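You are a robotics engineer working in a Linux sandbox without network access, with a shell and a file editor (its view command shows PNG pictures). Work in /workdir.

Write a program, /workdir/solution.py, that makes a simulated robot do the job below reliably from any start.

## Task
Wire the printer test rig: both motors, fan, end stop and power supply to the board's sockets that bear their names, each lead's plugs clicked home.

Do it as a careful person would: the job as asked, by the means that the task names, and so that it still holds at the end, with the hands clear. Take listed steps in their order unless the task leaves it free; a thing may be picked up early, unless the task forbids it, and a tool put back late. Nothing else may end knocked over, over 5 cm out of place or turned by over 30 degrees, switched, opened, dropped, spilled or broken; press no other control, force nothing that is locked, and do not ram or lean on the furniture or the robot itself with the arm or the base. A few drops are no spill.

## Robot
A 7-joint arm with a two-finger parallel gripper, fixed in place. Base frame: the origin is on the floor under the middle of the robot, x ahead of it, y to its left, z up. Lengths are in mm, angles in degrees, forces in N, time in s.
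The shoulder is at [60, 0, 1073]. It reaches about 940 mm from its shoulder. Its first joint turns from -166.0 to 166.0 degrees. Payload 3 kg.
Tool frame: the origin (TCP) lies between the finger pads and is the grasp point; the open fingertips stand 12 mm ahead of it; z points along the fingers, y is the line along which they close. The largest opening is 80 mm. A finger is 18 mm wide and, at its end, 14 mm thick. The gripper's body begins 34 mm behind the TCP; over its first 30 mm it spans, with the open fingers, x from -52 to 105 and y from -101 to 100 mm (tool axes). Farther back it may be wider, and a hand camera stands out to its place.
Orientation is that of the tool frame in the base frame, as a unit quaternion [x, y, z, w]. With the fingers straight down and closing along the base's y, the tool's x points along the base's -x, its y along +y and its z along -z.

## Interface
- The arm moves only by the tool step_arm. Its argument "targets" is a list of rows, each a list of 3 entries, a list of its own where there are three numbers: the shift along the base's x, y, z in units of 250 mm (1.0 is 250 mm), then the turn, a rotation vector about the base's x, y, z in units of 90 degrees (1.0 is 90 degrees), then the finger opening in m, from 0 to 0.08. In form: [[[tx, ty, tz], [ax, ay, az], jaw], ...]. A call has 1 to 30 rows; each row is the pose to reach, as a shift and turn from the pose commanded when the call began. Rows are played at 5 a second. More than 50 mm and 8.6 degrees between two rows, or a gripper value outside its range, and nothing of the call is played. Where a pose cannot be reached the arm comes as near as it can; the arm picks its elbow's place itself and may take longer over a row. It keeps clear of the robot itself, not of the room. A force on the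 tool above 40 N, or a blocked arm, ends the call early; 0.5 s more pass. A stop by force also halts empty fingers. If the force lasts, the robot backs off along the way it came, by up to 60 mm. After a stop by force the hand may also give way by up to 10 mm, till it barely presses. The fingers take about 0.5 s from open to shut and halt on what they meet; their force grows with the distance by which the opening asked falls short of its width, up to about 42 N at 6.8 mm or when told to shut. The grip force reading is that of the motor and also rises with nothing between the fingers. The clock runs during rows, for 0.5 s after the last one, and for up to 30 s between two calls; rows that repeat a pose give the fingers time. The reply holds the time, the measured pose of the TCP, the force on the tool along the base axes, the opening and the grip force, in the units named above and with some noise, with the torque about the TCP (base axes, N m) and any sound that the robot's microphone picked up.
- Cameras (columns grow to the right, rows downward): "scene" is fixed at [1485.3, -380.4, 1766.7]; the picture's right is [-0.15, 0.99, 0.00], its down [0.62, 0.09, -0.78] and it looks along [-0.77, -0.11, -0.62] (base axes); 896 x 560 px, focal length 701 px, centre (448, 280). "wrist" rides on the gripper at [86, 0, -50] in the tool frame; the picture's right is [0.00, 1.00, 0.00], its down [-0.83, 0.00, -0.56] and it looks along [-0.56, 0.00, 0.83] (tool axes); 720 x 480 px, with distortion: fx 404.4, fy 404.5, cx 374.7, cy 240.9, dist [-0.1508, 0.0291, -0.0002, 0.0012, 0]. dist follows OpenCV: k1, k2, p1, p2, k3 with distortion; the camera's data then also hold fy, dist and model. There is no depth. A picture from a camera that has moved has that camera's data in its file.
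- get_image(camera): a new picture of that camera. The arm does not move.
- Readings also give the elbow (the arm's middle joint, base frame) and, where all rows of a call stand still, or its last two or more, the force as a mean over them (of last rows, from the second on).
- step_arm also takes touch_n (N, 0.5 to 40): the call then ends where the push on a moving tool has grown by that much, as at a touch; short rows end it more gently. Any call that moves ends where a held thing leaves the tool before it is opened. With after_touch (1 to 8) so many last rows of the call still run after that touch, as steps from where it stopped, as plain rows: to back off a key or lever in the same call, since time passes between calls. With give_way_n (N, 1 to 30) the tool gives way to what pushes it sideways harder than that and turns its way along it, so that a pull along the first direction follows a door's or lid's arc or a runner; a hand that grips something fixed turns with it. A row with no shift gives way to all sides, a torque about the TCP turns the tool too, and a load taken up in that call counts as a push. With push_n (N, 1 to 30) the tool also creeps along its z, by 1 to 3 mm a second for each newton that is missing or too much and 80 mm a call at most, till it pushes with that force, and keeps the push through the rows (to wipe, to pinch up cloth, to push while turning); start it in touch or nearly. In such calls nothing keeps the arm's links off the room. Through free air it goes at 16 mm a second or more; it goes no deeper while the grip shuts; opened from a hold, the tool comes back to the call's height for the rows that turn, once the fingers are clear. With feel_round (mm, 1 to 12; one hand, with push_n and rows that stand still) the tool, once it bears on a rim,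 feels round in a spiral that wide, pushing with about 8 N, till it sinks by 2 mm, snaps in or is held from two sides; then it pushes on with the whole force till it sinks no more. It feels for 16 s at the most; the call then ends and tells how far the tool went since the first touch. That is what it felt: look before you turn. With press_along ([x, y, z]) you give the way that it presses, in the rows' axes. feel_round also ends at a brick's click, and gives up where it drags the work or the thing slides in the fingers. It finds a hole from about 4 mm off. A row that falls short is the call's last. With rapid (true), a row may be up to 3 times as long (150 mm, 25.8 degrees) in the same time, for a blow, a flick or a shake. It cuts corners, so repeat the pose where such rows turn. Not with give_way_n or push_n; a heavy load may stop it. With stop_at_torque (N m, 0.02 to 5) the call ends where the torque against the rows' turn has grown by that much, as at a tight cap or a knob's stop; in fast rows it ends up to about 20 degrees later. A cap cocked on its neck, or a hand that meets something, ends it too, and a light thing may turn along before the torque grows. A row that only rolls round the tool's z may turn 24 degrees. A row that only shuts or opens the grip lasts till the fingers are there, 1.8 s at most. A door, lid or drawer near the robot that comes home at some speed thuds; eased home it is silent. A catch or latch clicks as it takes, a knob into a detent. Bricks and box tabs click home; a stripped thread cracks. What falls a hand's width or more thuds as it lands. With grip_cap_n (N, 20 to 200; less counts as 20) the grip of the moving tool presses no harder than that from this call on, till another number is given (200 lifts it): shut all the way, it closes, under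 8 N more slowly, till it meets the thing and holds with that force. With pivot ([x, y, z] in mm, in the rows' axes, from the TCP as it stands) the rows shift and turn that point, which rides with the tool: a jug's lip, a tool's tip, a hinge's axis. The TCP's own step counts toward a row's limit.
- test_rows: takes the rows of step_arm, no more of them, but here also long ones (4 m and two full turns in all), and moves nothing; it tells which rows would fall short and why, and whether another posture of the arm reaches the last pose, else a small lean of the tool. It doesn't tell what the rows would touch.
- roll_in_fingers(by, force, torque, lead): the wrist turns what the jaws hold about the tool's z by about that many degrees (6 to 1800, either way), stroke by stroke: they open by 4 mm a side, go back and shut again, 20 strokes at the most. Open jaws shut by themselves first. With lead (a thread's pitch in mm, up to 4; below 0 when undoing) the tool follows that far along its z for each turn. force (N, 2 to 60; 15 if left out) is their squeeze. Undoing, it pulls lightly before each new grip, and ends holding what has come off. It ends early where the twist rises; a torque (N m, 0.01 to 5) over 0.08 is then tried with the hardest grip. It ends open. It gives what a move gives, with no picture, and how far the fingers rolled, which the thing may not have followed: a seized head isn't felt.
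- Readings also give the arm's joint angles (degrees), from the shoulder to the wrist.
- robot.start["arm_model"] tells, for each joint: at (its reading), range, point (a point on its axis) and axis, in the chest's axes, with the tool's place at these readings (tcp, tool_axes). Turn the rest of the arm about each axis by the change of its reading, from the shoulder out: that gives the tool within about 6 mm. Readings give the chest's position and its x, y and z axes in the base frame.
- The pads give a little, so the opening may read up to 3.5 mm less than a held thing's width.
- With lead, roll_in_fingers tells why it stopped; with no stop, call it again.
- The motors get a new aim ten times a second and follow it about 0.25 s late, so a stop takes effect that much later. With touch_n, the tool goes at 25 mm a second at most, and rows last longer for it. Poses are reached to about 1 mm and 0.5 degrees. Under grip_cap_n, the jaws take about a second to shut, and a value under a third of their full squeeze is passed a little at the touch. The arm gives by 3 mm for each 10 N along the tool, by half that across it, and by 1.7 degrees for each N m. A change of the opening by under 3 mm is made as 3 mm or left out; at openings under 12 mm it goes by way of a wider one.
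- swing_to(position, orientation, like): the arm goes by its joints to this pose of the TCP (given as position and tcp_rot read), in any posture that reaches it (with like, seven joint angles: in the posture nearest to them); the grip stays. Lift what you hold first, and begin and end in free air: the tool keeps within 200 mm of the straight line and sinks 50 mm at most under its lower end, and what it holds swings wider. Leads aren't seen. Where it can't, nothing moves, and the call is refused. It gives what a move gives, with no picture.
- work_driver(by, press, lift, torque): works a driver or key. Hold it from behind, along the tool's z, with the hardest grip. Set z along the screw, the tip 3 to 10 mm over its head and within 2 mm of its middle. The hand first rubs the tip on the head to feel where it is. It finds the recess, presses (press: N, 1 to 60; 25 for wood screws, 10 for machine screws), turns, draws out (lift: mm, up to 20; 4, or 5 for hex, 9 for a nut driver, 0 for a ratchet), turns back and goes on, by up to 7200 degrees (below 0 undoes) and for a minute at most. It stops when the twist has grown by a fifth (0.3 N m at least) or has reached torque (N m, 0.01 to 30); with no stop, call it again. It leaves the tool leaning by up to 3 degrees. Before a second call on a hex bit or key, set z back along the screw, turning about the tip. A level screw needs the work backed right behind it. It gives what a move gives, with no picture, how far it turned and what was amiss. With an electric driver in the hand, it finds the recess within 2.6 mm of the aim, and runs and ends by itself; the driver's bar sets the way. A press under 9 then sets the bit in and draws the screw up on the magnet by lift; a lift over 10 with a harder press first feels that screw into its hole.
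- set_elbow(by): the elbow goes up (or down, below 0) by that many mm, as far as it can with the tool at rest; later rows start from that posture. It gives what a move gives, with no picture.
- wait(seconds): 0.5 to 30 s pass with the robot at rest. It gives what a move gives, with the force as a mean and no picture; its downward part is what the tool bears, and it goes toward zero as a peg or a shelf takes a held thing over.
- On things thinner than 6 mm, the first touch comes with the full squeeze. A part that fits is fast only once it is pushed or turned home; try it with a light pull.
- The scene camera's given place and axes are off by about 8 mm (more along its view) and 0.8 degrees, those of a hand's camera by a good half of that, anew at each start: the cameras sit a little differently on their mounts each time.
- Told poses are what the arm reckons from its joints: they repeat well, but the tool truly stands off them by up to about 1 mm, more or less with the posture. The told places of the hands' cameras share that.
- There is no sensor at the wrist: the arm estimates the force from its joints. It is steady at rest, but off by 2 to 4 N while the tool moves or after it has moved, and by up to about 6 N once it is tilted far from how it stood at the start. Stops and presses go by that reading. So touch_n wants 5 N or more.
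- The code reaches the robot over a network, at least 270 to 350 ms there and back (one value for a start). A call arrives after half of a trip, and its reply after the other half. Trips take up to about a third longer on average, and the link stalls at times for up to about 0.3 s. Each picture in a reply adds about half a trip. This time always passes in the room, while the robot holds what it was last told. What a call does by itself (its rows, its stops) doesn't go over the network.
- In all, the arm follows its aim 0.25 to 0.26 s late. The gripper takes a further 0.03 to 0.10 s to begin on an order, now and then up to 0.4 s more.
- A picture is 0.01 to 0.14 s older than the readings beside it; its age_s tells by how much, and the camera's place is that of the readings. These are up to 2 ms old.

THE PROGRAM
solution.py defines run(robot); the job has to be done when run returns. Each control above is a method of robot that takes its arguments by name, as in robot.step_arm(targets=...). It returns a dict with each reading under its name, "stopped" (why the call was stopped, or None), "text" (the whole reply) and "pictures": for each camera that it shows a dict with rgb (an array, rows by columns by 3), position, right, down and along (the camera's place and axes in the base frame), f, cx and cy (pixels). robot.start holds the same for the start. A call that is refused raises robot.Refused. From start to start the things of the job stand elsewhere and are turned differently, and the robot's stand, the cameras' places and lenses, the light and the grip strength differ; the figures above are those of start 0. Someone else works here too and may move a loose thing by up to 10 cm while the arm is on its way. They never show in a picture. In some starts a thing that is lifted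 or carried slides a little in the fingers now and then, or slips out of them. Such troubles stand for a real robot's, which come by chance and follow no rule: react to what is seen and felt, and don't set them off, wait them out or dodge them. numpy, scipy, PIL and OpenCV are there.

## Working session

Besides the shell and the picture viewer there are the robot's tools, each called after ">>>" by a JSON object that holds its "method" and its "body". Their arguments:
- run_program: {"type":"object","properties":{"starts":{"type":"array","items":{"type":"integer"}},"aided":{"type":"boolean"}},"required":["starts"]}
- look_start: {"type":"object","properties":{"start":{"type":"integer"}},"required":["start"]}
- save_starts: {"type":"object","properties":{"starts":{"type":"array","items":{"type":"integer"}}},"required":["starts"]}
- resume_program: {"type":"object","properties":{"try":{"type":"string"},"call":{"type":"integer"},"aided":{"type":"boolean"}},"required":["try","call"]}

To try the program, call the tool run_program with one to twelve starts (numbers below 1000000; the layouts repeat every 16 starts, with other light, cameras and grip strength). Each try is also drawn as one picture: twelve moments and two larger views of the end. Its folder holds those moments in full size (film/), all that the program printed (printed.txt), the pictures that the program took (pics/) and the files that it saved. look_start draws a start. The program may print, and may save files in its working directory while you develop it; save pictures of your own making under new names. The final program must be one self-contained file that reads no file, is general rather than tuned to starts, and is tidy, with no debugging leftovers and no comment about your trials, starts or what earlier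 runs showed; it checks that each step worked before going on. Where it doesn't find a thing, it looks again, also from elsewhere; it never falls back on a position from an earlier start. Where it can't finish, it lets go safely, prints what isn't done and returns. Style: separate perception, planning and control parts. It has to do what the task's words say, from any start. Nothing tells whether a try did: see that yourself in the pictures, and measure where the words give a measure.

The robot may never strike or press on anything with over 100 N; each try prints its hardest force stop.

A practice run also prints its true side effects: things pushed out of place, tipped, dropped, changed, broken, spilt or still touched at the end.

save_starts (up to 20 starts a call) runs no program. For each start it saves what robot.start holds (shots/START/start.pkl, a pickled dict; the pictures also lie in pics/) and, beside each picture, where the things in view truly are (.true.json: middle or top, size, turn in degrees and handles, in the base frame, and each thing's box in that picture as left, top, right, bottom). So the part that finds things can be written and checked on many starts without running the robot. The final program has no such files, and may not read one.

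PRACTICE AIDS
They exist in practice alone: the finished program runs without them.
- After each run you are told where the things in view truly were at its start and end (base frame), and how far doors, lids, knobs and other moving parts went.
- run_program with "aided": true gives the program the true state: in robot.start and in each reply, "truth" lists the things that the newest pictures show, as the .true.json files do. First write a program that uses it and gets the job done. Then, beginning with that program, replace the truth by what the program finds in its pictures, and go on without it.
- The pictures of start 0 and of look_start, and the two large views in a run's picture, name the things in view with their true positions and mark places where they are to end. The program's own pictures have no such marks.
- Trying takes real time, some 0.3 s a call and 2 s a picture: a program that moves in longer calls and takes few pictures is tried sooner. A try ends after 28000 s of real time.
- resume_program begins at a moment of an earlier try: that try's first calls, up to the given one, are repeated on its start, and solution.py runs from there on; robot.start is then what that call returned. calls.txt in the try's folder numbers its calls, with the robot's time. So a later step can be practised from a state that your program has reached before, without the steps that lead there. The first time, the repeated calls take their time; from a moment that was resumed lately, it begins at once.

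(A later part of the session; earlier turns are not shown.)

```bash
cd /workdir; cat src/b2_plugs.py; cat runs/072_start1006/printed.txt | head -120
```

```text
# ---- loose plugs

Sighting = namedtuple('Sighting', 'pose score')

LOOKALIKES = {colour: [PARTS[n] for n, s in SOCKETS.items() if s.colour == colour] for colour in ('red', 'yellow', 'white')}
LOOKALIKES['red'] += [PARTS['switch board']]
LOOKALIKES['white'] += [PARTS[n] for n in ('supply', 'left motor', 'right motor', 'heat sinks')] + LABELS
LOOKALIKES['green'] = [PARTS['board']] + [PARTS[n] + [[39, -2, 0], [2, 2, 2]] for n in ('left motor', 'right motor')]
LOOKALIKES['blue'] = []


def first_hit(origin, rays, blocks):
    """How far each ray goes till it meets one of the boxes."""
    hit = np.full(len(rays), np.inf)
    for block in blocks:
        t = (block[:, None] - origin) / np.where(rays == 0, 1e-9, rays)
        near, far = t.min(0).max(1), t.max(0).min(1)
        hit = np.minimum(hit, np.where((near < far) & (near > 0), near, np.inf))
    return hit


def ends_on_lookalike(origin, rays, colour):
    """Which rays end on a part of the rig that has a lead's colour."""
    alike = first_hit(origin, rays, [block + [[-1], [1]] for block in LOOKALIKES[colour]])
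    return np.isfinite(alike) & (alike <= first_hit(origin, rays, PARTS.values()))


def halves(pixels):
    """The middles of a patch's two halves, for two plugs that lie side by side."""
    spread = pixels - pixels.mean(0)
    side = spread @ np.linalg.eigh(spread.T @ spread)[1][:, 1] > 0
    return [pixels[side].mean(0), pixels[~side].mean(0)]


def blobs(view, colour, height=20, blocks=(), least=50, most=1800):
    """Rays to the patches of that colour, outside the blocks, that have a plug's area at that height; cords are too thin."""
    ahead = view.pose.R[:, 2]
    scale = view.scale(view.pose.p + ahead * (view.pose.p[2] - height) / max(0.4, -ahead[2]))
    disc = cv2.getStructuringElement(cv2.MORPH_ELLIPSE, (int(3.3 * scale) * 2 + 1,) * 2)
    mask = cv2.morphologyEx(np.uint8(view.colour(colour) * view.free > 0.5), cv2.MORPH_CLOSE, np.ones((3, 3), np.uint8))
    for block in blocks:
        if view.shows(corners(block), -150).all():
            cv2.fillConvexPoly(mask, cv2.convexHull(np.int32(view.project(corners(block)))), 0)
    count, labels = cv2.connectedComponents(cv2.morphologyEx(mask, cv2.MORPH_OPEN, disc))
    middles = []
    for label in range(1, count):
        pixels = np.argwhere(labels == label)[:, ::-1]
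        area = len(pixels) / scale ** 2
        if least < area < most:
            middles.append(pixels.mean(0))
        if 600 < area < most:
            middles += halves(pixels)
    return view.rays(middles) if middles else np.zeros((0, 3))


def plug_places(views, colour):
    """Places above the bench where two views agree on a plug-sized patch of that colour."""
    rays = [np.r_[blobs(view, colour), blobs(view, colour, blocks=LOOKALIKES[colour])] for view in views]
    found = []
    for i, j in itertools.combinations(range(len(views)), 2):
        a, b = views[i].pose.p, views[j].pose.p
        for u, v in itertools.product(rays[i], rays[j]):
            s, t = np.linalg.lstsq(np.c_[u, -v], b - a, rcond=None)[0]
            place, gap = (a + s * u + b + t * v) / 2, norm(a + s * u - b - t * v)
            inside = any(box_distance(place, block) < 2.5 for block in LOOKALIKES[colour] + [PARTS['board']])
            if gap < 5 and min(s, t) > 60 and not inside and any(box_distance(place, block) < 0 for block in WORK_AREA):
                found.append((gap - norm(a - b) / 50, place))
    places = []
    for _, place in sorted(found, key=lambda f: f[0]):
        if all(norm(place - other) > 8 for other in places) and colour_fill(views, colour, place) > 0.6:
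            places.append(place)
    return places


def outline_distance(pixels, points):
    """About how far each pixel lies outside the convex outline of the points."""
    hull = points[cv2.convexHull(np.float32(points), returnPoints=False)[:, 0]]
    edges = np.roll(hull, -1, 0) - hull
    normals = edges[:, ::-1] * [1, -1] / (norm(edges, axis=1, keepdims=True) + 1e-9)
    return (normals @ pixels.T - (hull * normals).sum(1)[:, None]).max(0)


class PlugModel:
    """A plug as it shows, in convex pieces with rounded edges: body, nose, black strain relief and the cord's beginning."""

    def __init__(self, lead):
        square = np.array([[1, 1], [1, -1], [-1, -1], [-1, 1]] * 2)
        ring = np.array([(turn(Z, angle) @ X)[:2] for angle in range(0, 360, 45)])
        w, t = np.array(lead.nose) * [0.46, 0.5] + [0.16, 0.1]
        pieces = [[(square * [7.5, 5.0], -0.5), (square * [7.5, 5.0], -19.4)],
                  [(square[:4] * [w, t], -2), (square[:4] * [w, t], 5.95), (square * [w - 0.95, t - 0.95], 6.9)],
                  [(ring * 3.56, -19.7), (ring * 2.48, -25.7)],
                  [(square * 0.8, -26.6), (square * 0.8, -32)]]
        self.cores = np.array([[(x, y, z) for outline, z in piece for x, y in outline] for piece in pieces])
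        self.radii = np.array([0.35, 0.0, 0.0, 0.9])
        self.colour = lead.colour


class Patch:
    """The part of a view round a place, short of the places beside it, for comparing with a plug's outline."""

    def __init__(self, view, place, model, mm, beside):
        self.view, self.model, self.scale = view, model, view.scale(place)
        self.soft = max(1.2, mm * self.scale)
        steps = np.arange(-27, 27.1, mm) * self.scale
        pixels = np.stack(np.meshgrid(steps, steps), -1).reshape(-1, 2)
        middle = view.project(place)
        self.pixels = pixels[norm(pixels, axis=1) < 27.1 * self.scale] + middle
        rays, origin = view.rays(self.pixels), view.pose.p
        usable = first_hit(origin, rays, PARTS.values()) > norm(place - origin) - 6
        usable &= ~ends_on_lookalike(origin, rays, model.colour)
        for other in map(view.project, beside):
            if norm(other - middle) > 15 * self.scale:
                usable &= norm(self.pixels - other, axis=1) > norm(self.pixels - middle, axis=1)
        self.weight = view.read(view.free, self.pixels) * usable
        self.colour, self.black = (view.read(view.colour(name), self.pixels) for name in (model.colour, 'black'))

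    def draw(self, pose, grow=0.0):
        """Where the lead's colour and the black should show."""
        outlines = self.view.project(pose(self.model.cores))
        body, nose, relief, cord = (ramp(outline_distance(self.pixels, points) - (r + grow) * self.scale, self.soft, -self.soft)
                                    for points, r in zip(outlines, self.model.radii))
        solid = np.maximum(body, nose)
        if pose.R[:, 2] @ (pose.p - self.view.pose.p) > 0:
            return np.maximum(solid * (1 - relief), cord), relief * (1 - cord)
        return np.maximum(solid, cord * (1 - relief)), relief * (1 - solid)

    def misses(self, pose):
        colour, black = self.draw(pose)
        return np.r_[(colour - self.colour) * self.weight, 0.7 * black * (1 - self.black) * self.weight]

    def agreement(self, pose):
        """The share of the plug that is in sight, and how well its outline fits there (1 at best)."""
        inner, wide = self.draw(pose, -0.5)[0], sum(self.draw(pose, 3.0))
        ring = np.clip(wide - sum(self.draw(pose, 0.7)), 0, 1) * self.weight
        seen = inner * self.weight
        return seen.sum() / (inner.sum() + 1), seen @ self.colour / (seen.sum() + 1) - ring @ self.colour / (ring.sum() + 1)


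def plug_turns():
    """A coarse spread of the ways that a plug can be turned."""
    for dip, count in ((-30, 12), (0, 18), (25, 16), (50, 12), (75, 6)):
        for yaw, roll in itertools.product(np.arange(count) * 360 / count, (90, 45, 0, -45)):
            yield turn(Z, yaw) @ turn(Y, 90 + dip) @ turn(Z, roll)


PLUG_TURNS = list(plug_turns())


def settle(patches, pose, rounds):
    """The pose near that one whose outline fits the patches best, and what is left of the misfit."""
    middle = pose(PLUG_MIDDLE)

    def moved(six):
        R = turn(six[3:], 5) @ pose.R
        return Pose(R, middle + six[:3] - R @ PLUG_MIDDLE)

    def misses(six):
        trial = moved(six)
        sunk = min(0.0, trial(corners(PLUG_BODY))[:, 2].min() + 0.5)
        return np.concatenate([patch.misses(trial) for patch in patches] + [[sunk], six * 0.03])

    six, miss = np.zeros(6), misses(np.zeros(6))
    for _ in range(rounds):
        slope = np.array([(misses(six + step) - miss) / 0.15 for step in np.eye(6) * 0.15])
        step = np.linalg.solve(slope @ slope.T + 0.3 * np.eye(6), -slope @ miss)
        tries = [(misses(six + step * k), six + step * k) for k in (2.0, 1.0, 0.4)]
        better, there = min(tries, key=lambda t: t[0] @ t[0])
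        if better @ better > miss @ miss - 0.02:
            break
        miss, six = better, there
    return moved(six), miss @ miss


def refine_plug(views, lead, pose, beside):
    """A plug's pose from the views that show it, starting at that pose."""
    model, middle = PlugModel(lead), pose(PLUG_MIDDLE)
    patches = [Patch(view, middle, model, 0.6, beside) for view in views if view.shows(middle)]
    pose, _ = settle(patches, pose, 8)
    fits = [fit for share, fit in (patch.agreement(pose) for patch in patches) if share > 0.5]
    return Sighting(pose, (np.mean(fits) + min(fits)) / 2 if len(fits) > 1 else 0.0)


def fit_plug(views, lead, place, beside):
    """The plug at about that place, whichever way it is turned."""
    model = PlugModel(lead)
    patches = [Patch(view, place, model, 1.3, beside) for view in views if view.shows(place)]
    poses = [Pose(R, place - R @ (PLUG_MIDDLE + Z)) for R in PLUG_TURNS]
    costs = [sum(norm(patch.misses(pose)) ** 2 for patch in patches) for pose in poses]
    starts = []
    for k in np.argsort(costs):
        if all(norm(poses[k].R[:, 2] - s.R[:, 2]) > 0.6 or abs(poses[k].R[:, 0] @ s.R[:, 0]) < 0.8 for s in starts):
            starts.append(poses[k])
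            if len(starts) == 6:
                break
    best = min((settle(patches, start, 8) for start in starts), key=lambda fit: fit[1])
    R = turn(Z, 180) @ best[0].R
    pose, _ = min(best, settle(patches, Pose(R, best[0](PLUG_MIDDLE) - R @ PLUG_MIDDLE), 8), key=lambda fit: fit[1])
    return refine_plug(views, lead, pose, beside)


def find_plugs(views, lead, taken=()):
    """The loose plugs of that lead that the views show; those in the sockets named are left out."""
    known, places = [seated(name)([0, 0, z]) for name in taken for z in (-10, -18)], plug_places(views, lead.colour)[:10]
    sightings, found = [], []
    for place in places:
        if all(norm(place - other) > 14 for other in known + [s.pose(PLUG_MIDDLE) for s in sightings if s.score > 0.8]):
            sightings.append(fit_plug(views, lead, place, places))
    for sighting in sorted(sightings, key=lambda s: -s.score):
        middle = sighting.pose(PLUG_MIDDLE)
        new = all(norm(middle - other) > 12 for other in known)
        if new and sighting.score > 0.66 and box_distance(middle, PARTS['board']) > 3.5:
            found.append(sighting.pose)
            known.append(middle)
    return found[:2]


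def colour_fill(views, colour, place):
    """How much of that colour the views show round a place."""
    ball = place + corners(box(-2.5, 2.5, -2.5, 2.5, -2.5, 2.5))
    return np.mean([view.sample(view.colour(colour), ball).mean() for view in views
                    if view.sample(view.free, place[None])[0] > 0.5] or [0])


def find_hanging(view, lead, expected):
    """Where the plug hangs that is expected at about that place and height, or None; one that hangs short looks too big."""
    rays = blobs(view, lead.colour, expected[2], most=460)
    places = view.pose.p + rays * (expected[2] - view.pose.p[2]) / rays[:, 2:]
    near = [place for place in places if norm(place - expected) < 100]
    return min(near, key=lambda place: norm(place - expected), default=None)


def rides(view, lead):
    """Whether a plug of the lead looks too big to be down on the bench, so that it must hang from the hand."""
    return len(blobs(view, lead.colour, 6, LOOKALIKES[lead.colour], least=800, most=6000)) > 0


def lead_points(views, lead, block):
    """The points in a block that the views, or all but one in six of them, show in the lead's colour."""
    points = np.stack(np.meshgrid(*(np.arange(lo, hi, 2.0) for lo, hi in block.T)), -1).reshape(-1, 3)
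    spare = np.full(len(points), len(views) // 6)
    for view in views:
        spare -= view.sample(cv2.dilate(view.colour(lead.colour), np.ones((2, 2))) * view.free, points) < 0.6
        points, spare = points[spare >= 0], spare[spare >= 0]
    for view in views:
        spare -= ends_on_lookalike(view.pose.p, points - view.pose.p, lead.colour)
    return points[(spare >= 0) & np.all([box_distance(points, part) > 1 for part in PARTS.values()], 0)]


def leads_near(views, plug):
    """Points of cords and other plugs round a plug."""
    middle = plug(PLUG_MIDDLE)
    views = [view for view in views if view.sample(view.free, middle[None])[0] > 0.5]
    block = box(-40, 40, -40, 40, max(2 - middle[2], -14), 12) + middle
    points = np.concatenate([lead_points(views, lead, block) for lead in LEADS])
    points = points[box_distance(plug.inv(points), box(-8, 8, -5.5, 5.5, -34, 7)) > 3.5]
    for view in views:
        own = view.project(plug(corners(box(-8, 8, -5.5, 5.5, -20, 7))))
        points = points[outline_distance(view.project(points), own) > view.scale(middle)]
    return points


def free_strand(views, lead, plug):
    """How far the cord of a plug on the bench runs till it goes under another lead, and where; or 0 and None."""
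    step, tail = 0.7, plug([0, 0, -33])
    view = min(views, key=lambda view: norm(view.project(plug([0, 0, -70])) - view.centre))
    x, y = np.meshgrid(*[np.arange(-150, 150, step)] * 2)
    points = np.stack([x + tail[0], y + tail[1], np.full_like(x, 2.5)], -1)
    shown = {other: view.sample(view.colour(other.colour) * view.free, points) > 0.5 for other in LEADS}
    own, others = shown.pop(lead), np.any(list(shown.values()), 0)

    def gap(mask):
        return cv2.distanceTransform(np.uint8(~mask), cv2.DIST_L2, 3) * step

    _, labels, stats, _ = cv2.connectedComponentsWithStats(np.uint8(own))
    thick = np.isin(labels, labels[gap(~own) > 4])
    cord = own & ~thick & (stats[labels, cv2.CC_STAT_AREA] * step ** 2 > 25)
    strand = cord & (labels == labels.flat[np.argmin(np.where(cord, np.hypot(x, y), np.inf))])
    under = strand & (gap(others) < 2.5) & (gap(cord & ~strand) < 14) & (gap(thick) > 12)
    return (strand.sum() * step ** 2 / CORD_THICKNESS, points[under].mean(0)) if under.any() else (0.0, None)


def cord_stretches(points):
    """The middles and directions of the thin, straight stretches among a lead's points."""
    found = []
    for point in points[np.unique(np.round(points / 6), axis=0, return_index=True)[1]]:
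        near = points[norm(points - point, axis=1) < 11]
        if len(near) > 8:
            spread, axes = np.linalg.eigh(np.cov(near.T))
            if spread[1] < 2.4 ** 2 and spread[2] > 4.2 ** 2:
                found.append((near.mean(0), axes[:, 2]))
    return found


def socket_state(views, lead, socket):
    """What the views show of a socket: 'filled' with a plug of the lead, 'empty', or 'hidden'."""
    body = seated(socket)(skin(box(-5, 5, -3, 3, -17, -6), 3))
    views = [view for view in views if view.shows(body).all() and view.sample(view.free, body).min() > 0.5]
    if sum(find_mouth(view, socket, Pose(), 2) is not None for view in views) > 1:
        return 'empty'
    fills = [view.sample(view.colour(lead.colour), body).mean() for view in views]
    return 'filled' if len(views) > 1 and np.median(fills) > 0.45 else 'hidden'


def askew(views, lead, socket):
    """How far the back of the plug in that socket stands off the socket's axis."""
    plug = refine_plug(views, lead, seated(socket), []).pose
    return norm((plug(Z * PLUG_BODY[0, 2]) - SOCKETS[socket].top)[:2])
Y motor lead: its other plug does not hang free
Y motor lead: a pose is out of reach
Y motor lead: a pose is out of reach
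Y motor lead: stopped in row 8: the force on the tool passed its limit at 40 N (the readings are from after the stop); the commanded pose is now the measured one
Y motor lead: something is in the way of the fingers
Y motor lead: something is in the way of the fingers
Y motor lead: something is in the way of the fingers
Y motor lead: stopped in row 10: the force on the tool passed its limit at 40 N (the readings are from after the stop); the commanded pose is now the measured one
Y motor lead: something is in the way of the fingers
Y motor lead: something is in the way of the fingers
Y motor lead: something is in the way of the fingers
Y motor lead: stopped in row 9: the force on the tool passed its limit at 40 N (the readings are from after the stop); the commanded pose is now the measured one
Y motor lead: the plug has slid in the fingers
Y motor lead: its other plug does not hang free
Y motor lead: a pose is out of reach
Y motor lead: a pose is out of reach
Y motor lead: a pose is out of reach
Y motor lead: the fingers did not close squarely on the plug
Y motor lead: the fingers did not close squarely on the plug
Y motor lead: something is in the way of the fingers
Y motor lead: a pose is out of reach
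Y motor lead: a pose is out of reach
Y motor lead: a pose is out of reach
Y motor lead: a pose is out of reach
Y motor lead: a pose is out of reach
Y motor lead: a pose is out of reach
Y motor lead: a pose is out of reach
Y motor lead: the fingers did not close squarely on the plug
Y motor lead: a pose is out of reach
Y motor lead: a pose is out of reach
Y motor lead: a pose is out of reach
Y motor lead: a pose is out of reach
Y motor lead: a pose is out of reach
Y motor lead: the plug is not in the hand
Y motor lead: no plug can be gripped where it lies
Y motor lead: the fingers did not close squarely on the plug
Y motor lead: the plug has slid in the fingers
Y motor lead: stopped in row 2: the held thing left the tool; the commanded pose is now the measured one
Y motor lead: no plug can be gripped where it lies
Y motor lead: the plug is not in the hand
Y motor lead: a pose is out of reach
Y motor lead: a pose is out of reach
Y motor lead: a pose is out of reach
Y motor lead: stopped in row 13: the force on the tool passed its limit at 40 N (the readings are from after the stop); the commanded pose is now the measured one
Y motor lead: a pose is out of reach
Y motor lead: a pose is out of reach
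Y motor lead: a pose is out of reach
Y motor lead: a pose is out of reach
Y motor lead: no loose plug was found
Y motor lead: the cord can not be pinched where it lies
Y motor lead: no loose plug was found
Y motor lead: the cord can not be pinched where it lies
Y motor lead: a pose is out of reach
Y motor lead: a pose is out of reach
Y motor lead: a pose is out of reach
Y motor lead: the cord can not be pinched where it lies
Y motor lead: a pose is out of reach
Y motor lead: a pose is out of reach
Y motor lead: a pose is out of reach
Y motor lead: a pose is out of reach
Y motor lead: a pose is out of reach
Y motor lead: the cord can not be pinched where it lies
Y motor lead: a pose is out of reach
Y motor lead: a pose is out of reach
Y motor lead: a pose is out of reach
Y motor lead: the cord can not be pinched where it lies
Y motor lead: a pose is out of reach
Y motor lead: a pose is out of reach
Y motor lead: a pose is out of reach
Y motor lead: the cord can not be pinched where it lies
Y motor lead: a pose is out of reach
Y motor lead: a pose is out of reach
Y motor lead: a pose is out of reach
Y motor lead: the cord can not be pinched where it lies
Y motor lead: a pose is out of reach
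Y motor lead: a pose is out of reach
Y motor lead: a pose is out of reach
Y motor lead: the cord can not be pinched where it lies
fan lead: its other plug does not hang free
fan lead: a pose is out of reach
fan lead: its other plug does not hang free
fan lead: the cord can not be pinched where it lies
fan lead: no loose plug was found
fan lead: the cord can not be pinched where it lies
fan lead: no loose plug was found
fan lead: the cord can not be pinched where it lies
fan lead: a pose is out of reach
fan lead: a pose is out of reach
fan lead: a pose is out of reach
fan lead: the cord can not be pinched where it lies
fan lead: a pose is out of reach
fan lead: a pose is out of reach
fan lead: a pose is out of reach
fan lead: the cord can not be pinched where it lies
fan lead: a pose is out of reach
fan lead: a pose is out of reach
fan lead: a pose is out of reach
fan lead: the cord can not be pinched where it lies
fan lead: a pose is out of reach
fan lead: a pose is out of reach
fan lead: a pose is out of reach
fan lead: the cord can not be pinched where it lies
fan lead: a pose is out of reach
fan lead: a pose is out of reach
fan lead: a pose is out of reach
fan lead: the cord can not be pinched where it lies
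fan lead: a pose is out of reach
fan lead: a pose is out of reach
fan lead: a pose is out of reach
fan lead: the cord can not be pinched where it lies
fan lead: a pose is out of reach
fan lead: a pose is out of reach
fan lead: a pose is out of reach
fan lead: the cord can not be pinched where it lies
fan lead: a pose is out of reach
fan lead: a pose is out of reach
fan lead: a pose is out of reach
fan lead: the cord can not be pinched where it lies
fan lead: a pose is out of reach
fan lead: a pose is out of reach
```

```bash
cd /workdir; cat dev/pics.py; cat dev/hook.py; cat dev/mk.sh; cat dev/x19.py; ls runs/072_start1006/pics | head -40; sed -n 1,80p runs/072_start1006/calls.txt | cut -c1-220
```

```text
# pics.py RUNDIR cols scale call...
import sys,cv2,numpy as np,glob
d=sys.argv[1]; cols=int(sys.argv[2]); sc=float(sys.argv[3]); ims=[]
fs=sorted(glob.glob(f'/workdir/runs/{d}/pics/*wrist.png'),key=lambda f:int(f.split('/')[-1].split('_')[0]))
for a in sys.argv[4:]:
    f=fs[int(a)]; im=cv2.resize(cv2.imread(f),None,fx=sc,fy=sc,interpolation=cv2.INTER_AREA); cv2.putText(im,a+' '+f.split('/')[-1],(3,14),0,.5,(0,255,255)); ims.append(im)
while len(ims)%cols: ims.append(ims[0]*0)
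cv2.imwrite('/workdir/v/a.png',np.vstack([np.hstack(ims[i:i+cols]) for i in range(0,len(ims),cols)]))


# ---------------- development hook
import pickle,time,traceback
np.set_printoptions(precision=1,suppress=True,linewidth=220)
DBG={}; LOG=[]; G={}; CL=None
def _truth(col=''):
    out=[]; F=G['job'].arm.frame
    for t in G.get('truth') or []:
        if t['name'].endswith('plug') and t['name'].startswith(col):
            y=np.radians(t['yaw']); ti=np.radians(t['tilt']); a=np.array([np.sin(y)*np.sin(ti),-np.cos(y)*np.sin(ti),-np.cos(ti)])
            out.append((F.inv(np.array(t['centre'])+[0,0,.3])-F.R.T@a*.5,F.R.T@a,t))
    return out
def _now(): return f"[{G['n']}|{G['job'].arm.reply['time_s']:.0f}]"
class _R:
    def __init__(s,r): s.r=r; s.start=r.start
    def __getattr__(s,k):
        f=getattr(s.r,k)
        if k=='Refused': return f
        def g(**kw):
            try: r=f(**kw)
            except s.r.Refused as e: print('   REFUSED',k,str(e)[:200]); raise
            G['n']+=1
            if k=='get_image':
                G['truth']=r.get('truth'); j=G.get('job'); p=dict(r['pictures'][kw['camera']])
                p['rgb']=cv2.imencode('.png',p['rgb'])[1]
                LOG.append(dict(pic=p,cam=kw['camera'],n=G['n'],step=G.get('step'),truth=G['truth'],tool=(j.arm.pose.R,j.arm.pose.p),width=j.arm.width,frame=(j.arm.frame.R,j.arm.frame.p),mount=(j.mount.R,j.mount.p),gains=j.gains,plugged=set(j.plan.plugged)))
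            elif k in('step_arm','swing_to','set_elbow'):
                a=G['job'].arm; P=a.frame.inv(r['position']); st=r['stopped'] or ('SHORT' if 'out of reach' in r['text'] else None); h=r.get('heard')
                print(G['n'],G.get('step'),round(r['time_s'],1),len(kw['targets']) if k=='step_arm' else (k,np.round(kw.get('like',0))),kw.get('touch_n',''),P,hand_angles(a.frame.R.T@Rotation.from_quat(r['tcp_rot']).as_matrix()),'F',a.frame.R.T@np.array(r.get('mean force',r['ft_force'])),r['width'],r['grip_force'],np.round(r['joint angles']),'|',re.sub(r'(?m)^(time_s|position|tcp_rot|ft_force|moment|width|grip_force|joint angles|elbow|chest \w+|mean force|joints allow[^:]*):.*$','',r['text']).replace('\n',' ').strip()[:300],file=CL,flush=True)
                if st or (h and 'snap' not in str(h)) or G.get('push') and 'mean force' in r:
                    print(f"     [{G['n']}]",P,'F',a.frame.R.T@np.array(r.get('mean force',r['ft_force'])),'w',r['width'],r['grip_force'],(st or '')[:70],h or '')
            return r
        return g
def _wrap(cls,name,after=None):
    f=getattr(cls,name) if cls else globals()[name]
    def g(*a,**k):
        old=G.get('step')
        if cls is Job and name!='measure':
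            G['step']=name+' '+a[0].lead.colour+' '+' '.join(x for x in a[1:] if isinstance(x,str)); print(_now(),G['step'])
        try: r=f(*a,**k)
        finally: G['step']=old
        if after: after(r,*a,**k)
        return r
    if cls: setattr(cls,name,g)
    else: globals()[name]=g
def _P(p): return (p.R,p.p)
def _plugs(r,views,lead,*a):
    r=[Sighting(p,G['sc'].get(id(p),0)) for p in r]
    LOG[-1].setdefault('plugs',[]).extend((lead.colour,_P(s.pose),s.score) for s in r)
    for s in r:
        m=s.pose(PLUG_MIDDLE); t=min(_truth(lead.colour),key=lambda t:norm(t[0]-m),default=None)
        print(f"   #{len(LOG)-1} plug",m,'dir',round(heading(s.pose.R[:,2])),'dip',round(-np.degrees(np.arcsin(s.pose.R[2,2]))),'roll',round(np.degrees(np.arctan2(abs(s.pose.R[2,0]),abs(s.pose.R[2,1])))),f'sc {s.score:.2f}',*(('err',m-t[0],round(np.degrees(np.arccos(min(1,t[1]@s.pose.R[:,2]))))) if t else ()))
    if not r: print(f"   #{len(LOG)-1} none; truth",[t[0] for t in _truth(lead.colour)])
def _beta(tool,t,held):
    out=[]
    for a in (t[1],t[1]*[-1,-1,1]):
        a=tool.R.T@a; a=a*np.sign(a@[.7,0,.7]); out.append(round(np.degrees(np.arctan2(a[0],a[2]))))
    return out
def _held(r,view,lead,exp,width,doubt): G['fits'].append((exp,r))
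def _grasp(g,pl,plug,mates,others,*a):
    print('   grasp',*((hand_angles(g.pose.R),g.pose.p,'open',round(g.opening),'w',g.width,'cost',round(g.cost,1),'others',len(others)) if g else (None,)))
def _walls(r,*a):
    if (G.get('step') or '').startswith('stand'): print('   wall',r and (r.wall.point.round().tolist(),round(hand_angles(r.turns[0])[1]),float(round(r.depth,1)),r.last)); G['sw']=[]
_sa=Swing.step_at
def _sa2(s,p):
    k=_sa(s,p); a=G['job'].arm; G.setdefault('sw',[]).append(f"{k}/{p.p[1]-a.aim.p[1]:.0f}/{a.force[1]:.0f}/{a.reply['grip_force']:.0f}"); return k
Swing.step_at=_sa2
_me=Job.measure
def _me2(j,*a):
    if G.get('sw'): print('   swing',*G.pop('sw'))
    G['fits']=[]; v=_me(j,*a); m=j.held(PLUG_MIDDLE); LOG[-1]['tool']=_P(v.tool); ex,sc,d=G['fits'][0][0],[f[1].score for f in G['fits'] if f[1].pose is j.held][0],a[0]
    LOG[-1]['held']=(j.lead.colour,_P(ex),_P(j.held),d,sc); t=min(_truth(j.lead.colour),key=lambda t:norm(t[0]-v.tool.p),default=None)
    print(f"   #{len(LOG)-1} held",m[::2],round(stand_angle(j.held)),'sc',*[f'{f[1].score:.2f}'+(f'@{stand_angle(f[1].pose):.0f}' if len(G['fits'])>1 else '') for f in G['fits']],f'w {j.arm.width:.0f} exp',ex(PLUG_MIDDLE)[::2],round(stand_angle(ex)),*(('true',v.tool.inv(t[0])[::2],_beta(v.tool,t,j.held)) if t else ()))
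    return v
Job.measure=_me2
_tr=Job.travel
def _tr2(j,*a,**k):
    _tr(j,*a,**k)
    if k.get('rest')==5 and HANG:
        v=j.view(); print(f"   #{len(LOG)-1} hanging",[t[0]-j.arm.pose.p for t in _truth(j.lead.colour) if norm(t[0]-j.arm.pose.p)>30],hand_angles(j.arm.pose.R))
_wrap(None,'free_strand',lambda r,*a: r[1] is None or print('   crossing',round(r[0]),r[1])); _wrap(Planner,'pinch',lambda r,p,s,l,e,m: print('   pinch',len(s),len(l),r and (r.p,hand_angles(r.R))))
G['sc']={}; _wrap(None,'fit_plug',lambda r,*a:G['sc'].__setitem__(id(r.pose),r.score))
_wrap(None,'rides',lambda r,v,l: r and print(f'   #{len(LOG)-1} rides',[t[0] for t in _truth(l.colour)]))
_wrap(None,'find_hanging',lambda r,v,l,e: print(f'   #{len(LOG)-1} hanging',r if r is None else r-e))
_cp=Arm.change_posture
def _cp2(a,j): o=np.round(a.reply['joint angles']); _cp(a,j); print('   posture',o,'->',np.round(a.reply['joint angles']))
Arm.change_posture=_cp2
_init=Job.__init__
def _i(s,r): G['job']=s; _init(s,r)
Job.__init__=_i
for _n in ('pick','stand_up','insert','put_down','unplug','check','shed','pinch_cord','lay_out','draw_clear'):
    if hasattr(Job,_n): _wrap(Job,_n)
_wrap(Job,'find_rig',lambda r,j:print('   rig',j.arm.frame.p,round(heading(j.arm.frame.R[:,0]),2),'mount',j.mount.p,np.round(turn_vector(j.mount.R),2).tolist(),np.round(j.gains,2).tolist()))
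_wrap(None,'socket_state',lambda r,v,l,s: r=='filled' or print('   state',s,r)); _wrap(None,'find_plugs',_plugs); _wrap(None,'find_held',_held); _wrap(Planner,'grasp',_grasp); _wrap(Planner,'swing',_walls)
def _take(r,j,*a): print('   took w',j.arm.width,'f',j.arm.reply['grip_force'],'off',j.arm.pose.p-a[0].p)
_wrap(None,'find_mouth',lambda r,v,n,*a: print('   mouth',None if r is None else r-SOCKETS[n].top) if (G.get('step') or '').startswith('insert') else None)
_fm=Job.feel_mouth; _sd=Job.set_down; _pu=Job.push
def _sd2(j,h): _sd(j,h); G.setdefault('zs',[]).append(round(float(j.arm.pose.p[2]-h.p[2]),1))
def _fm2(j,h):
    G['zs']=[]; r=_fm(j,h); print('   probes',G['zs'],'->',None if r is None else r.p[:2]-h.p[:2],'hand',hand_angles(h.R)); return r
def _pu2(j,h):
    G['push']=0; G['zs']=[]; out=[]; n=j.arm.note
    def n2(r): x=n(r); out.append(f"{(j.arm.pose@j.held)(Z*7)[2]-(h@j.held)(Z*7)[2]:.1f}/{j.arm.force[2]:.0f}"); return x
    j.arm.note=n2
    try: r=_pu(j,h)
    finally: del j.arm.note
    print('   push',*out,r,'grip',j.arm.reply['grip_force']); return r
Job.feel_mouth=_fm2; Job.set_down=_sd2; Job.push=_pu2
_t=Job.take
def _t2(j,*a):
    try: _t(j,*a)
    finally: _take(0,j,*a)
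Job.take=_t2
_lg=Job.let_go
class Enough(Exception): pass
def _lg2(j):
    G['setbacks']=G.get('setbacks',0)+1
    if G['setbacks']>MAXSET: raise Enough()
    _lg(j)
Job.let_go=_lg2; MAXSET=25
_run=run
def run(robot):
    global CL
    G['n']=0; t=time.process_time(); CL=open('calls.log','w')
    try: _run(_R(robot))
    except Exception: traceback.print_exc(limit=-2)
    finally:
        _R(robot).get_image(camera='scene')
        pickle.dump(LOG,open('log.pkl','wb')); print('cpu',round(time.process_time()-t),'\n'+' '*DOTS+'.')
DOTS=4000
def resumed(robot,run,idx,colour):
    robot.start.setdefault('pictures',{})['wrist']=robot.r.get_image(camera='wrist')['pictures']['wrist']
    if 'arm_model' not in robot.start: robot.start['arm_model']=pickle.load(open('/workdir/shots/1/start.pkl','rb'))['arm_model']
    job=Job(robot); e=pickle.load(open(f'/workdir/runs/{run}/log.pkl','rb'))[idx]
    job.work_in(Pose(*e['frame'])); job.mount=Pose(*e['mount']); job.gains=e['gains']; job.plan.plugged=set(e['plugged'])
    job.lead=next(l for l in LEADS if l.colour==colour)
    if 'held' in e: job.held=Pose(*e['held'][2]); job.arm.jaw=0
    return job
#!/bin/bash
cd /workdir; if [ "$1" = final ]; then cat src/*.py > solution.py; else cat src/*.py dev/hook.py $1 > solution.py; fi; python3 -c "exec(open('solution.py').read())" && wc -l solution.py
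def _run(robot):
    job=resumed(robot,'067_start403',133,'yellow'); arm=job.arm; arm.jaw=31.4; job.held=None; job.layings[job.lead]=3; job.tangles[job.lead]=1
    job.go(arm.aim + arm.aim.R[:, 2] * -25, mm=12)
    job.go(job.plan.eased(arm.aim + Z * 25), mm=30)
    job.shake_off(); job.places[job.lead]=np.array([-15,260,0.])
    job.wire(job.lead); job.check(); print([job.open_ends(l) for l in LEADS])
000_scene.json
000_scene.png
000_wrist.json
000_wrist.png
002_wrist.json
002_wrist.png
005_wrist.json
005_wrist.png
007_wrist.json
007_wrist.png
010_wrist.json
010_wrist.png
012_wrist.json
012_wrist.png
015_wrist.json
015_wrist.png
017_wrist.json
017_wrist.png
019_wrist.json
019_wrist.png
022_wrist.json
022_wrist.png
028_wrist.json
028_wrist.png
032_wrist.json
032_wrist.png
049_wrist.json
049_wrist.png
052_wrist.json
052_wrist.png
056_wrist.json
056_wrist.png
072_wrist.json
072_wrist.png
080_wrist.json
080_wrist.png
088_wrist.json
088_wrist.png
090_wrist.json
090_wrist.png
1 3.7 s step_arm
2 4.0 s get_image
3 6.8 s step_arm
4 7.1 s get_image
5 9.9 s step_arm
6 10.2 s get_image
7 13.0 s step_arm
8 13.3 s get_image
9 15.1 s step_arm
10 15.4 s get_image
11 20.8 s step_arm
12 21.1 s get_image
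13 22.5 s step_arm
14 22.8 s get_image
15 24.2 s step_arm
16 24.5 s get_image
17 32.2 s step_arm
18 32.5 s get_image
19 34.2 s step_arm
20 36.4 s step_arm
21 37.9 s step_arm
22 39.1 s step_arm
23 39.4 s get_image
24 48.1 s step_arm
25 49.3 s step_arm
26 49.6 s get_image
27 56.7 s step_arm
28 57.8 s step_arm
29 59.0 s step_arm
30 60.6 s step_arm
31 62.3 s step_arm
32 63.5 s step_arm
33 64.7 s step_arm
34 65.9 s step_arm
35 67.1 s step_arm
36 68.3 s step_arm
37 69.6 s step_arm
38 70.8 s step_arm
39 72.2 s step_arm
40 72.5 s get_image
41 81.0 s step_arm
42 81.4 s get_image
43 82.8 s step_arm
44 86.9 s step_arm
45 87.3 s get_image
46 92.6 s step_arm
47 93.6 s step_arm
48 95.6 s step_arm
49 96.6 s step_arm
50 98.0 s step_arm
51 99.5 s step_arm
52 100.5 s step_arm
53 102.2 s step_arm
54 104.0 s step_arm
55 106.4 s step_arm
56 108.1 s step_arm
57 109.3 s step_arm
58 109.6 s get_image
59 111.4 s step_arm
60 113.9 s step_arm
61 117.5 s step_arm
62 120.1 s step_arm
63 121.3 s step_arm
64 121.6 s get_image
65 123.5 s step_arm
66 126.3 s step_arm
67 130.3 s step_arm
68 132.9 s step_arm
69 134.3 s step_arm
70 134.6 s get_image
71 137.7 s step_arm
72 138.1 s get_image
73 139.4 s step_arm
74 139.8 s get_image
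75 141.4 s step_arm
76 141.7 s get_image
77 150.1 s step_arm
78 150.4 s get_image
79 152.1 s step_arm
80 154.3 s step_arm
```

```bash
cd /workdir; cat src/a_model.py; cat src/b1_percept.py
```

```text
"""Wire the printer test rig: five leads, each from a socket of the board to the part of that name.

The plugs lie flat and the sockets face up.  So each plug is picked from above, stood up between the
finger pads by drawing its nose along an upright face of the rig, measured in the hand and pushed home
till it is heard to click.  At the end the hand camera checks that all the sockets are still filled.

Lengths are in mm and angles in degrees.  Once the rig is found, everything is in the rig's frame: the
origin on the bench under the board's middle socket, x towards the motors, y along the row, z up.
"""
import itertools
import re
from collections import Counter, namedtuple

import cv2
import numpy as np
from scipy.optimize import least_squares
from scipy.spatial.transform import Rotation

# ======================================================================================================
# Geometry
# ======================================================================================================

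X, Y, Z = np.eye(3)
norm = np.linalg.norm


def turn(axis, degrees):
    return Rotation.from_rotvec(np.asarray(axis, float) * degrees, degrees=True).as_matrix()


def turn_vector(matrix):
    return Rotation.from_matrix(matrix).as_rotvec(degrees=True)


def heading(v):
    return np.degrees(np.arctan2(v[1], v[0]))


def wrap(angle, middle=0.0):
    return (angle - middle + 180) % 360 - 180 + middle


class Pose:
    """A rigid placement: turn R, then shift p."""

    def __init__(self, R=np.eye(3), p=(0, 0, 0)):
        self.R, self.p = np.asarray(R, float), np.asarray(p, float)

    @staticmethod
    def of(six):
        return Pose(turn(six[3:6], 1), six[:3])

    def __call__(self, points):
        return np.asarray(points, float) @ self.R.T + self.p

    def __matmul__(self, other):
        return Pose(self.R @ other.R, self(other.p))

    def __add__(self, shift):
        return Pose(self.R, self.p + shift)

    @property
    def inv(self):
        return Pose(self.R.T, -self.R.T @ self.p)


DOWN = np.diag([-1.0, 1.0, -1.0])


def hand_turn(yaw, lean=0.0, roll=0.0):
    """Fingers down; a positive lean tips the hand over to its camera's side."""
    return turn(Z, yaw) @ turn(Y, -lean) @ turn(X, roll) @ DOWN


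def hand_angles(R):
    yaw, pitch, roll = Rotation.from_matrix(R @ DOWN).as_euler('ZYX', degrees=True)
    return np.array([yaw, -pitch, roll])


def box(x0, x1, y0, y1, z0, z1):
    return np.array([[x0, y0, z0], [x1, y1, z1]], float)


def corners(block):
    return np.array(list(itertools.product(*block.T)))


def skin(block, step):
    """Points all over the surface of a box."""
    axes = [np.linspace(lo, hi, int(np.ceil((hi - lo) / step)) + 1) for lo, hi in block.T]
    grid = np.stack(np.meshgrid(*axes), -1).reshape(-1, 3)
    return grid[((grid == block[0]) | (grid == block[1])).any(1)]


def box_distance(points, block):
    """Signed distance of points from a box."""
    d = np.maximum(block[0] - points, points - block[1])
    return norm(np.maximum(d, 0), axis=-1) + np.minimum(d.max(-1), 0)


# ======================================================================================================
# What the things are like
# ======================================================================================================

Socket = namedtuple('Socket', 'top height mouth colour')
Lead = namedtuple('Lead', 'name colour nose board device')

SOCKETS = {
    'board X MOTOR': Socket((0, -66, 25.2), 10.6, (6, 14), 'white'),
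    'board END STOP': Socket((0, -33, 25.2), 10.6, (7, 10), 'white'),
    'board FAN': Socket((0, 0, 25.2), 10.6, (6, 7), 'red'),
    'board Y MOTOR': Socket((0, 33, 25.2), 10.6, (6, 14), 'white'),
    'board POWER': Socket((0, 66, 25.2), 10.6, (8, 12), 'yellow'),
    'END STOP': Socket((-0.8, -128, 24), 13, (7, 10), 'white'),
    'FAN': Socket((63.2, -104, 24), 15, (6, 7), 'red'),
    'Y MOTOR': Socket((83, -38, 60), 9, (6, 14), 'white'),
    'X MOTOR': Socket((83, 42, 60), 9, (6, 14), 'white'),
    'POWER SUPPLY': Socket((19.2, 133, 50), 9, (8, 12), 'yellow'),
}
# In the order of the task; the Y motor comes first, as the X motor's cord bows over its socket.
LEADS = [
    Lead('Y motor lead', 'green', (13, 5), 'board Y MOTOR', 'Y MOTOR'),
    Lead('X motor lead', 'blue', (13, 5), 'board X MOTOR', 'X MOTOR'),
    Lead('fan lead', 'red', (6, 5), 'board FAN', 'FAN'),
    Lead('end stop lead', 'white', (9, 6), 'board END STOP', 'END STOP'),
    Lead('power lead', 'yellow', (11, 7), 'board POWER', 'POWER SUPPLY'),
]
CORD_LENGTH, CORD_THICKNESS = 240, 3.5

PARTS = {
    'plate': box(-37.5, 132.5, -170, 170, 0, 9),
    'board': box(-35, 40, -85, 85, 0, 14.6),
    'heat sinks': box(22, 36, -76, 76, 0, 22),
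    'switch board': box(-10, 10, -161, -110, 0, 11),
    'switch': box(-7, 12, -161, -146, 0, 19),
    'fan': box(79, 120, -146, -105, 0, 19),
    'right motor': box(72, 117, -59, -17, 0, 51),
    'left motor': box(72, 117, 21, 63, 0, 51),
    'supply': box(-5, 123, 102, 164, 0, 41),
}
PARTS.update({name: box(s.top[0] - 8, s.top[0] + 8, s.top[1] - 9.5, s.top[1] + 9.5, 0, s.top[2])
              for name, s in SOCKETS.items()})
LABELS = [box(-27, -14, -157, -101, 0, 9.2), box(-27, -14, 102, 164, 0, 9.2), box(55, 69, -150, -117, 0, 9.2),
          box(54, 68, -67, -9, 0, 9.2), box(54, 68, 13, 71, 0, 9.2)]
BENCH = box(-2000, 2000, -2000, 2000, -100, 0)
BEHIND_RIG = [box(189, 500, -200, -25, 0, 25), box(180, 500, -25, 420, 0, 40), box(180, 500, -25, 75, 0, 100)]
WORK_AREA = [box(-200, 190, -750, 550, -8, 130), box(-200, 270, -750, -200, -8, 130)]

# A plug's frame: the origin in the body's front face, x across its width, z along the nose.
PLUG_BODY = box(-8, 8, -5.5, 5.5, -20, 0)
PLUG_RELIEF = box(-3, 3, -3, 3, -26, -20)
PLUG_MIDDLE = np.array([0, 0, -10.0])
NOSE_LENGTH = 7


def nose_box(lead):
    w, t = lead.nose
    return box(-w / 2, w / 2, -t / 2, t / 2, 0, NOSE_LENGTH)


def seated(socket, flip=1):
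    """The pose of a plug that is home in that socket."""
    return Pose(np.array([[0, flip, 0], [flip, 0, 0], [0, 0, -1]]), SOCKETS[socket].top)


# The arm: the lengths between its joints, the angle that the forearm's offset makes, the last joint's middle.
UPPER_ARM, FOREARM, WRIST_OFFSET, HAND_LENGTH = 326.6, 392.8, 88, 207
FOREARM_OFFSET, TWIST_MIDDLE = 12.1, -45

# The hand, in the tool frame.
PAD = box(-9, 9, 0, 14, -11, 12)
HAND_BLOCKS = [box(-19, 19, -101, 101, -100, -35), box(-52, -19, -18, 18, -88, -50),
               box(-45, 48, -45, 45, -200, -110)]
CAMERA_OUTLINE = np.array([[103, -56], [115, -76], [94, -90], [30, -103], [77, -71], [103, -56]], float)
CAMERA_AT, CAMERA_ALONG = np.array([86, 0, -50.0]), np.array([-0.56, 0, 0.83])


def stand_angle(held):
    """By how much the nose of a plug with that pose in the tool frame points off the fingers, camera-wards."""
    return np.degrees(np.arctan2(held.R[0, 2], held.R[2, 2]))


def held_across(held):
    """Whether the pads hold a plug with that pose in the tool frame across its width (0) or its thickness (1)."""
    return int(np.argmax(abs(held.R[1, :2])))


def pad_patch(held):
    """Middle and area of the patch where the pads cover a plug with that pose in the tool frame."""
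    x, z = np.meshgrid(np.arange(-8.5, 9), np.arange(-10.5, 12))
    patch = np.c_[x.ravel(), np.zeros(x.size), z.ravel()]
    patch = patch[box_distance(held.inv(patch + [0, held(PLUG_MIDDLE)[1], 0]), PLUG_BODY) <= 0]
    return (patch.mean(0) if len(patch) else np.zeros(3)), len(patch)


def finger_blocks(opening):
    blocks = []
    for block in (PAD, box(-9, 9, 0, 20, -18, -11), box(-10, 10, 0, 26, -35, -18)):
        near = block + [0, opening / 2, 0]
        blocks += [near, np.sort(near * [1, -1, 1], axis=0)]
    return blocks


# ======================================================================================================
# Perception
# ======================================================================================================

BENCH_HEIGHT = 880                              # only where the search for the rig begins


def ramp(value, lo, hi):
    return np.clip((value - lo) / (hi - lo), 0, 1)


def camera_pose(picture):
    u, _, vt = np.linalg.svd(np.array([picture['right'], picture['down'], picture['along']]).T)
    return Pose(u @ vt, picture['position'])


class View:
    """A picture with its camera, placed in the working frame."""

    def __init__(self, picture, frame=Pose(), mount=Pose(), gains=(1, 1, 1)):
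        self.told = camera_pose(picture)
        self.pose = frame.inv @ self.told @ mount
        self.focal = np.array([picture['f'], picture.get('fy', picture['f'])])
        self.centre = np.array([picture['cx'], picture['cy']])
        self.dist = np.asarray(picture.get('dist', np.zeros(5)), float)
        self.rgb = np.asarray(picture['rgb'], np.float32) * np.float32(gains)
        self.size = np.array(self.rgb.shape[1::-1])
        self.maps = {}
        self.free = np.ones(self.rgb.shape[:2], np.float32)
        self.tool = None

    def add_hand(self, tool, opening):
        """Notes where the hand was, and that its fingers hide a part of the picture."""
        self.tool = tool
        links = [box(-12, 12, opening / 2, opening / 2 + 45, -45, -16) * [1, side, 1] for side in (1, -1)]
        for block in finger_blocks(opening) + links:
            outline = cv2.convexHull(np.int32(self.project(tool(skin(np.sort(block, axis=0), 8)))))
            cv2.fillConvexPoly(self.free, outline, 0)
        self.free = cv2.erode(self.free, np.ones((9, 9), np.uint8))

    def pixels_of(self, local):
        """Where points of the camera's own frame show."""
        x, y = (local[..., k] / np.maximum(local[..., 2], 1.0) for k in (0, 1))
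        k1, k2, p1, p2, k3 = self.dist
        r = np.minimum(x * x + y * y, 2.5)
        gain = 1 + r * (k1 + r * (k2 + r * k3))
        bent = [x * gain + 2 * p1 * x * y + p2 * (r + 2 * x * x), y * gain + p1 * (r + 2 * y * y) + 2 * p2 * x * y]
        return np.stack(bent, -1) * self.focal + self.centre

    def project(self, points):
        return self.pixels_of(self.pose.inv(points))

    def rays(self, pixels):
        matrix = np.array([[self.focal[0], 0, self.centre[0]], [0, self.focal[1], self.centre[1]], [0, 0, 1]])
        flat = cv2.undistortPointsIter(np.asarray(pixels, float).reshape(-1, 1, 2), matrix, self.dist, None, None,
                                       (cv2.TERM_CRITERIA_COUNT, 12, 0))[:, 0]
        rays = np.c_[flat, np.ones(len(flat))] @ self.pose.R.T
        return rays / norm(rays, axis=1, keepdims=True)

    def scale(self, point):
        """Pixels to the millimetre at that point."""
        return self.focal[0] / max(1.0, self.pose.inv(point)[2])

    def shows(self, points, border=5):
        pixels = self.project(points)
        return ((pixels > border) & (pixels < self.size - border)).all(-1)

    @staticmethod
    def read(image, pixels):
        flat = np.float32(pixels).reshape(-1, 2)
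        padded = np.resize(flat, (len(flat) // 1000 + 1, 1000, 2))
        values = cv2.remap(image, padded, None, cv2.INTER_LINEAR).reshape(-1, *image.shape[2:])
        return values[:len(flat)].reshape(pixels.shape[:-1] + image.shape[2:])

    def sample(self, image, points):
        return self.read(image, self.project(points))

    def colour(self, name):
        """How much each pixel looks like that colour, from 0 to 1."""
        if name not in self.maps:
            soft = cv2.GaussianBlur(self.rgb, (0, 0), 0.7)
            hue, _, value = cv2.split(cv2.cvtColor(soft, cv2.COLOR_RGB2HSV))
            vivid = (value - soft.min(2)) / (value + 6)
            light = value / np.median(value)

            def near(middle, half):
                return ramp(abs(wrap(hue - middle)), half + 6, half - 6)

            self.maps = {
                'red': near(358, 17) * ramp(vivid, 0.36, 0.58),
                'yellow': near(46, 14) * ramp(vivid, 0.54, 0.72),
                'green': near(130, 45) * ramp(vivid, 0.2, 0.4),
                'blue': near(220, 28) * ramp(vivid, 0.3, 0.52),
                'white': ramp(vivid, 0.25, 0.15) * ramp(light, 0.55, 0.8),
                'black': ramp(light, 0.5, 0.25) * ramp(vivid, 0.7, 0.45),
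                'board': near(150, 50) * ramp(vivid, 0.1, 0.25) * ramp(light, 1.3, 0.9),
            }
            # Where a blue or green edge blurs into the wood, it looks white.
            self.maps['white'] *= 1 - cv2.dilate(np.maximum(self.maps['blue'], self.maps['green']), np.ones((5, 5)))
        return self.maps[name]


# ---- the rig

def top_points(block, step, inset=0.0):
    x, y = (np.linspace(lo + inset, hi - inset, max(2, int((hi - lo) / step))) for lo, hi in block.T[:2])
    return np.stack(np.meshgrid(x, y, block[1, 2]), -1).reshape(-1, 3)


def rig_marks():
    """Points of the rig, in groups: the colour that they have and the group's weight."""
    def tops(colour):
        return np.concatenate([top_points(PARTS[n], 9, 1.5) for n, s in SOCKETS.items() if s.colour == colour])

    board = PARTS['board']
    around = top_points(board + [[-16, -16, 0], [16, 16, 0]], 12)
    return [('board', top_points(board, 14, 6), 1.5), ('board', around[box_distance(around, board) > 10], -1.0),
            ('red', tops('red'), 1.0), ('yellow', tops('yellow'), 1.0), ('white', tops('white'), 1.0),
            ('white', top_points(PARTS['supply'], 20, 5), 0.7), ('black', top_points(PARTS['fan'], 12, 5), 0.5)]


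RIG_MARKS = rig_marks()


def rig_pose(x, y, z, yaw):
    return Pose(turn(Z, yaw), (x, y, z))


def rig_search(view, around, reach, steps, blur):
    """The best (x, y, z, yaw) of the rig on a grid, and its score."""
    axes = [middle + np.arange(-half, half + 1e-6, step) for middle, half, step in zip(around, reach, steps)]
    places = np.stack(np.meshgrid(*axes[:3]), -1).reshape(-1, 1, 3)
    sigma = blur * view.scale(around[:3])
    maps = {name: cv2.GaussianBlur(view.colour(name), (0, 0), sigma) for name, _, _ in RIG_MARKS}
    scores = np.array([sum(weight * view.sample(maps[name], places + points @ turn(Z, yaw).T).mean(1)
                           for name, points, weight in RIG_MARKS) for yaw in axes[3]])
    i, j = np.unravel_index(np.argmax(scores), scores.shape)
    return np.r_[places[j, 0], axes[3][i]], scores[i, j]


def best_rig(view):
    """The (x, y, z, yaw) in the base frame of what looks most like the rig in one view, and its score."""
    x, y = np.meshgrid(np.arange(-300, 1100, 5.0), np.arange(-1000, 1000, 5.0))
    plan = view.sample(view.colour('board'), np.stack([x, y, np.full_like(x, BENCH_HEIGHT + 15)], -1))
    plan = cv2.GaussianBlur(plan, (0, 0), 6) - cv2.GaussianBlur(plan, (0, 0), 16)
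    found = []
    for _ in range(4):
        k = np.unravel_index(np.argmax(plan), plan.shape)
        guess, _ = rig_search(view, [x[k], y[k], BENCH_HEIGHT, 0], (32, 32, 0, 180), (8, 8, 1, 8), 5)
        found.append(rig_search(view, guess, (9, 9, 20, 6), (3, 3, 10, 2), 2))
        plan[np.hypot(x - x[k], y - y[k]) < 90] = -1
    return max(found, key=lambda f: f[1])


def spot_rig(picture, least):
    """The rig's rough place and the rough colour gains with which it shows best; None if it scores under least."""
    casts = [np.array([warmth, 1, 1 / warmth]) for warmth in (1, 1.15, 0.87)]
    (guess, score), gains = max(((best_rig(View(picture, gains=gains)), gains) for gains in casts), key=lambda f: f[0][1])
    return (guess, gains) if score > least else None


def find_mouth(view, name, place, reach):
    """The middle of a socket's mouth near that place, on the level of it, or None."""
    step, socket = 0.25, SOCKETS[name]

    def grid(half):
        return np.meshgrid(*(np.arange(-round(h / step), round(h / step) + 1) * step for h in half), indexing='ij')

    x, y = grid((7, 8.75))
    outside = np.maximum(abs(x) - socket.mouth[0] / 2, abs(y) - socket.mouth[1] / 2)
    template = np.float32(ramp(outside, -0.5, 0.8))
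    x, y = grid((7 + reach, 8.75 + reach))
    points = place(np.stack([x, y, np.zeros_like(x)], -1) + socket.top)
    if not view.shows(points).all():
        return None
    mix = {'white': (0.3, 0.4, 0.3), 'red': (1, -0.7, 0), 'yellow': (0.5, 0.5, -0.9)}[socket.colour]
    match = cv2.matchTemplate(view.sample(view.rgb, points) @ np.float32(mix), template, cv2.TM_CCOEFF_NORMED)
    i, j = np.unravel_index(np.argmax(match), match.shape)
    if match[i, j] < 0.72 or not (0 < i < match.shape[0] - 1 and 0 < j < match.shape[1] - 1):
        return None
    shift = [k + (a - c) / (2 * (a - 2 * b + c)) for k, (a, b, c) in ((i, match[i - 1:i + 2, j]), (j, match[i, j - 1:j + 2]))]
    return place(np.r_[np.array(shift) * step - reach, 0] + socket.top)


def survey_rig(pictures, guess, gains):
    """The rig's frame, the hand camera's error on its mount and its colour gains; None if they don't fit."""
    views = [View(picture, gains=gains) for picture in pictures]
    places = [rig_pose(*rig_search(view, guess, (24, 24, 12, 3), (3, 3, 12, 1.5), 2)[0]) for view in views]
    state = np.r_[guess, np.zeros(6)]
    for reach in (7, 3):
        seen = []
        for view, place in zip(views, places):
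            for name, socket in SOCKETS.items():
                mouth = find_mouth(view, name, place, reach)
                if mouth is not None:
                    seen.append((view, socket, view.project(mouth)))
        if len(seen) < 4 * len(views):
            return None

        def misses(s):
            rig, mount = rig_pose(*s[:4]), Pose.of(s[4:])
            return np.concatenate([view.pixels_of((view.told @ mount).inv(rig(socket.top))) - pixel
                                   for view, socket, pixel in seen] + [s[4:7] / 30, s[7:] / 3])

        fit = least_squares(misses, state, loss='soft_l1', f_scale=0.4)
        state = fit.x
        places = [rig_pose(*state[:4])] * len(views)
        for view in views:
            view.pose = view.told @ Pose.of(state[4:])
    if np.median(abs(fit.fun)) > 0.6:
        return None
    rims = [view.sample(view.rgb, places[0](socket.top + np.array([[-5.8, 0, 0], [5.8, 0, 0]])))
            for view, socket, _ in seen if socket.colour == 'white']
    rims = np.concatenate(rims)
    tint = np.median(rims / rims.mean(1, keepdims=True), 0)
    return places[0], Pose.of(state[4:]), gains / tint
```

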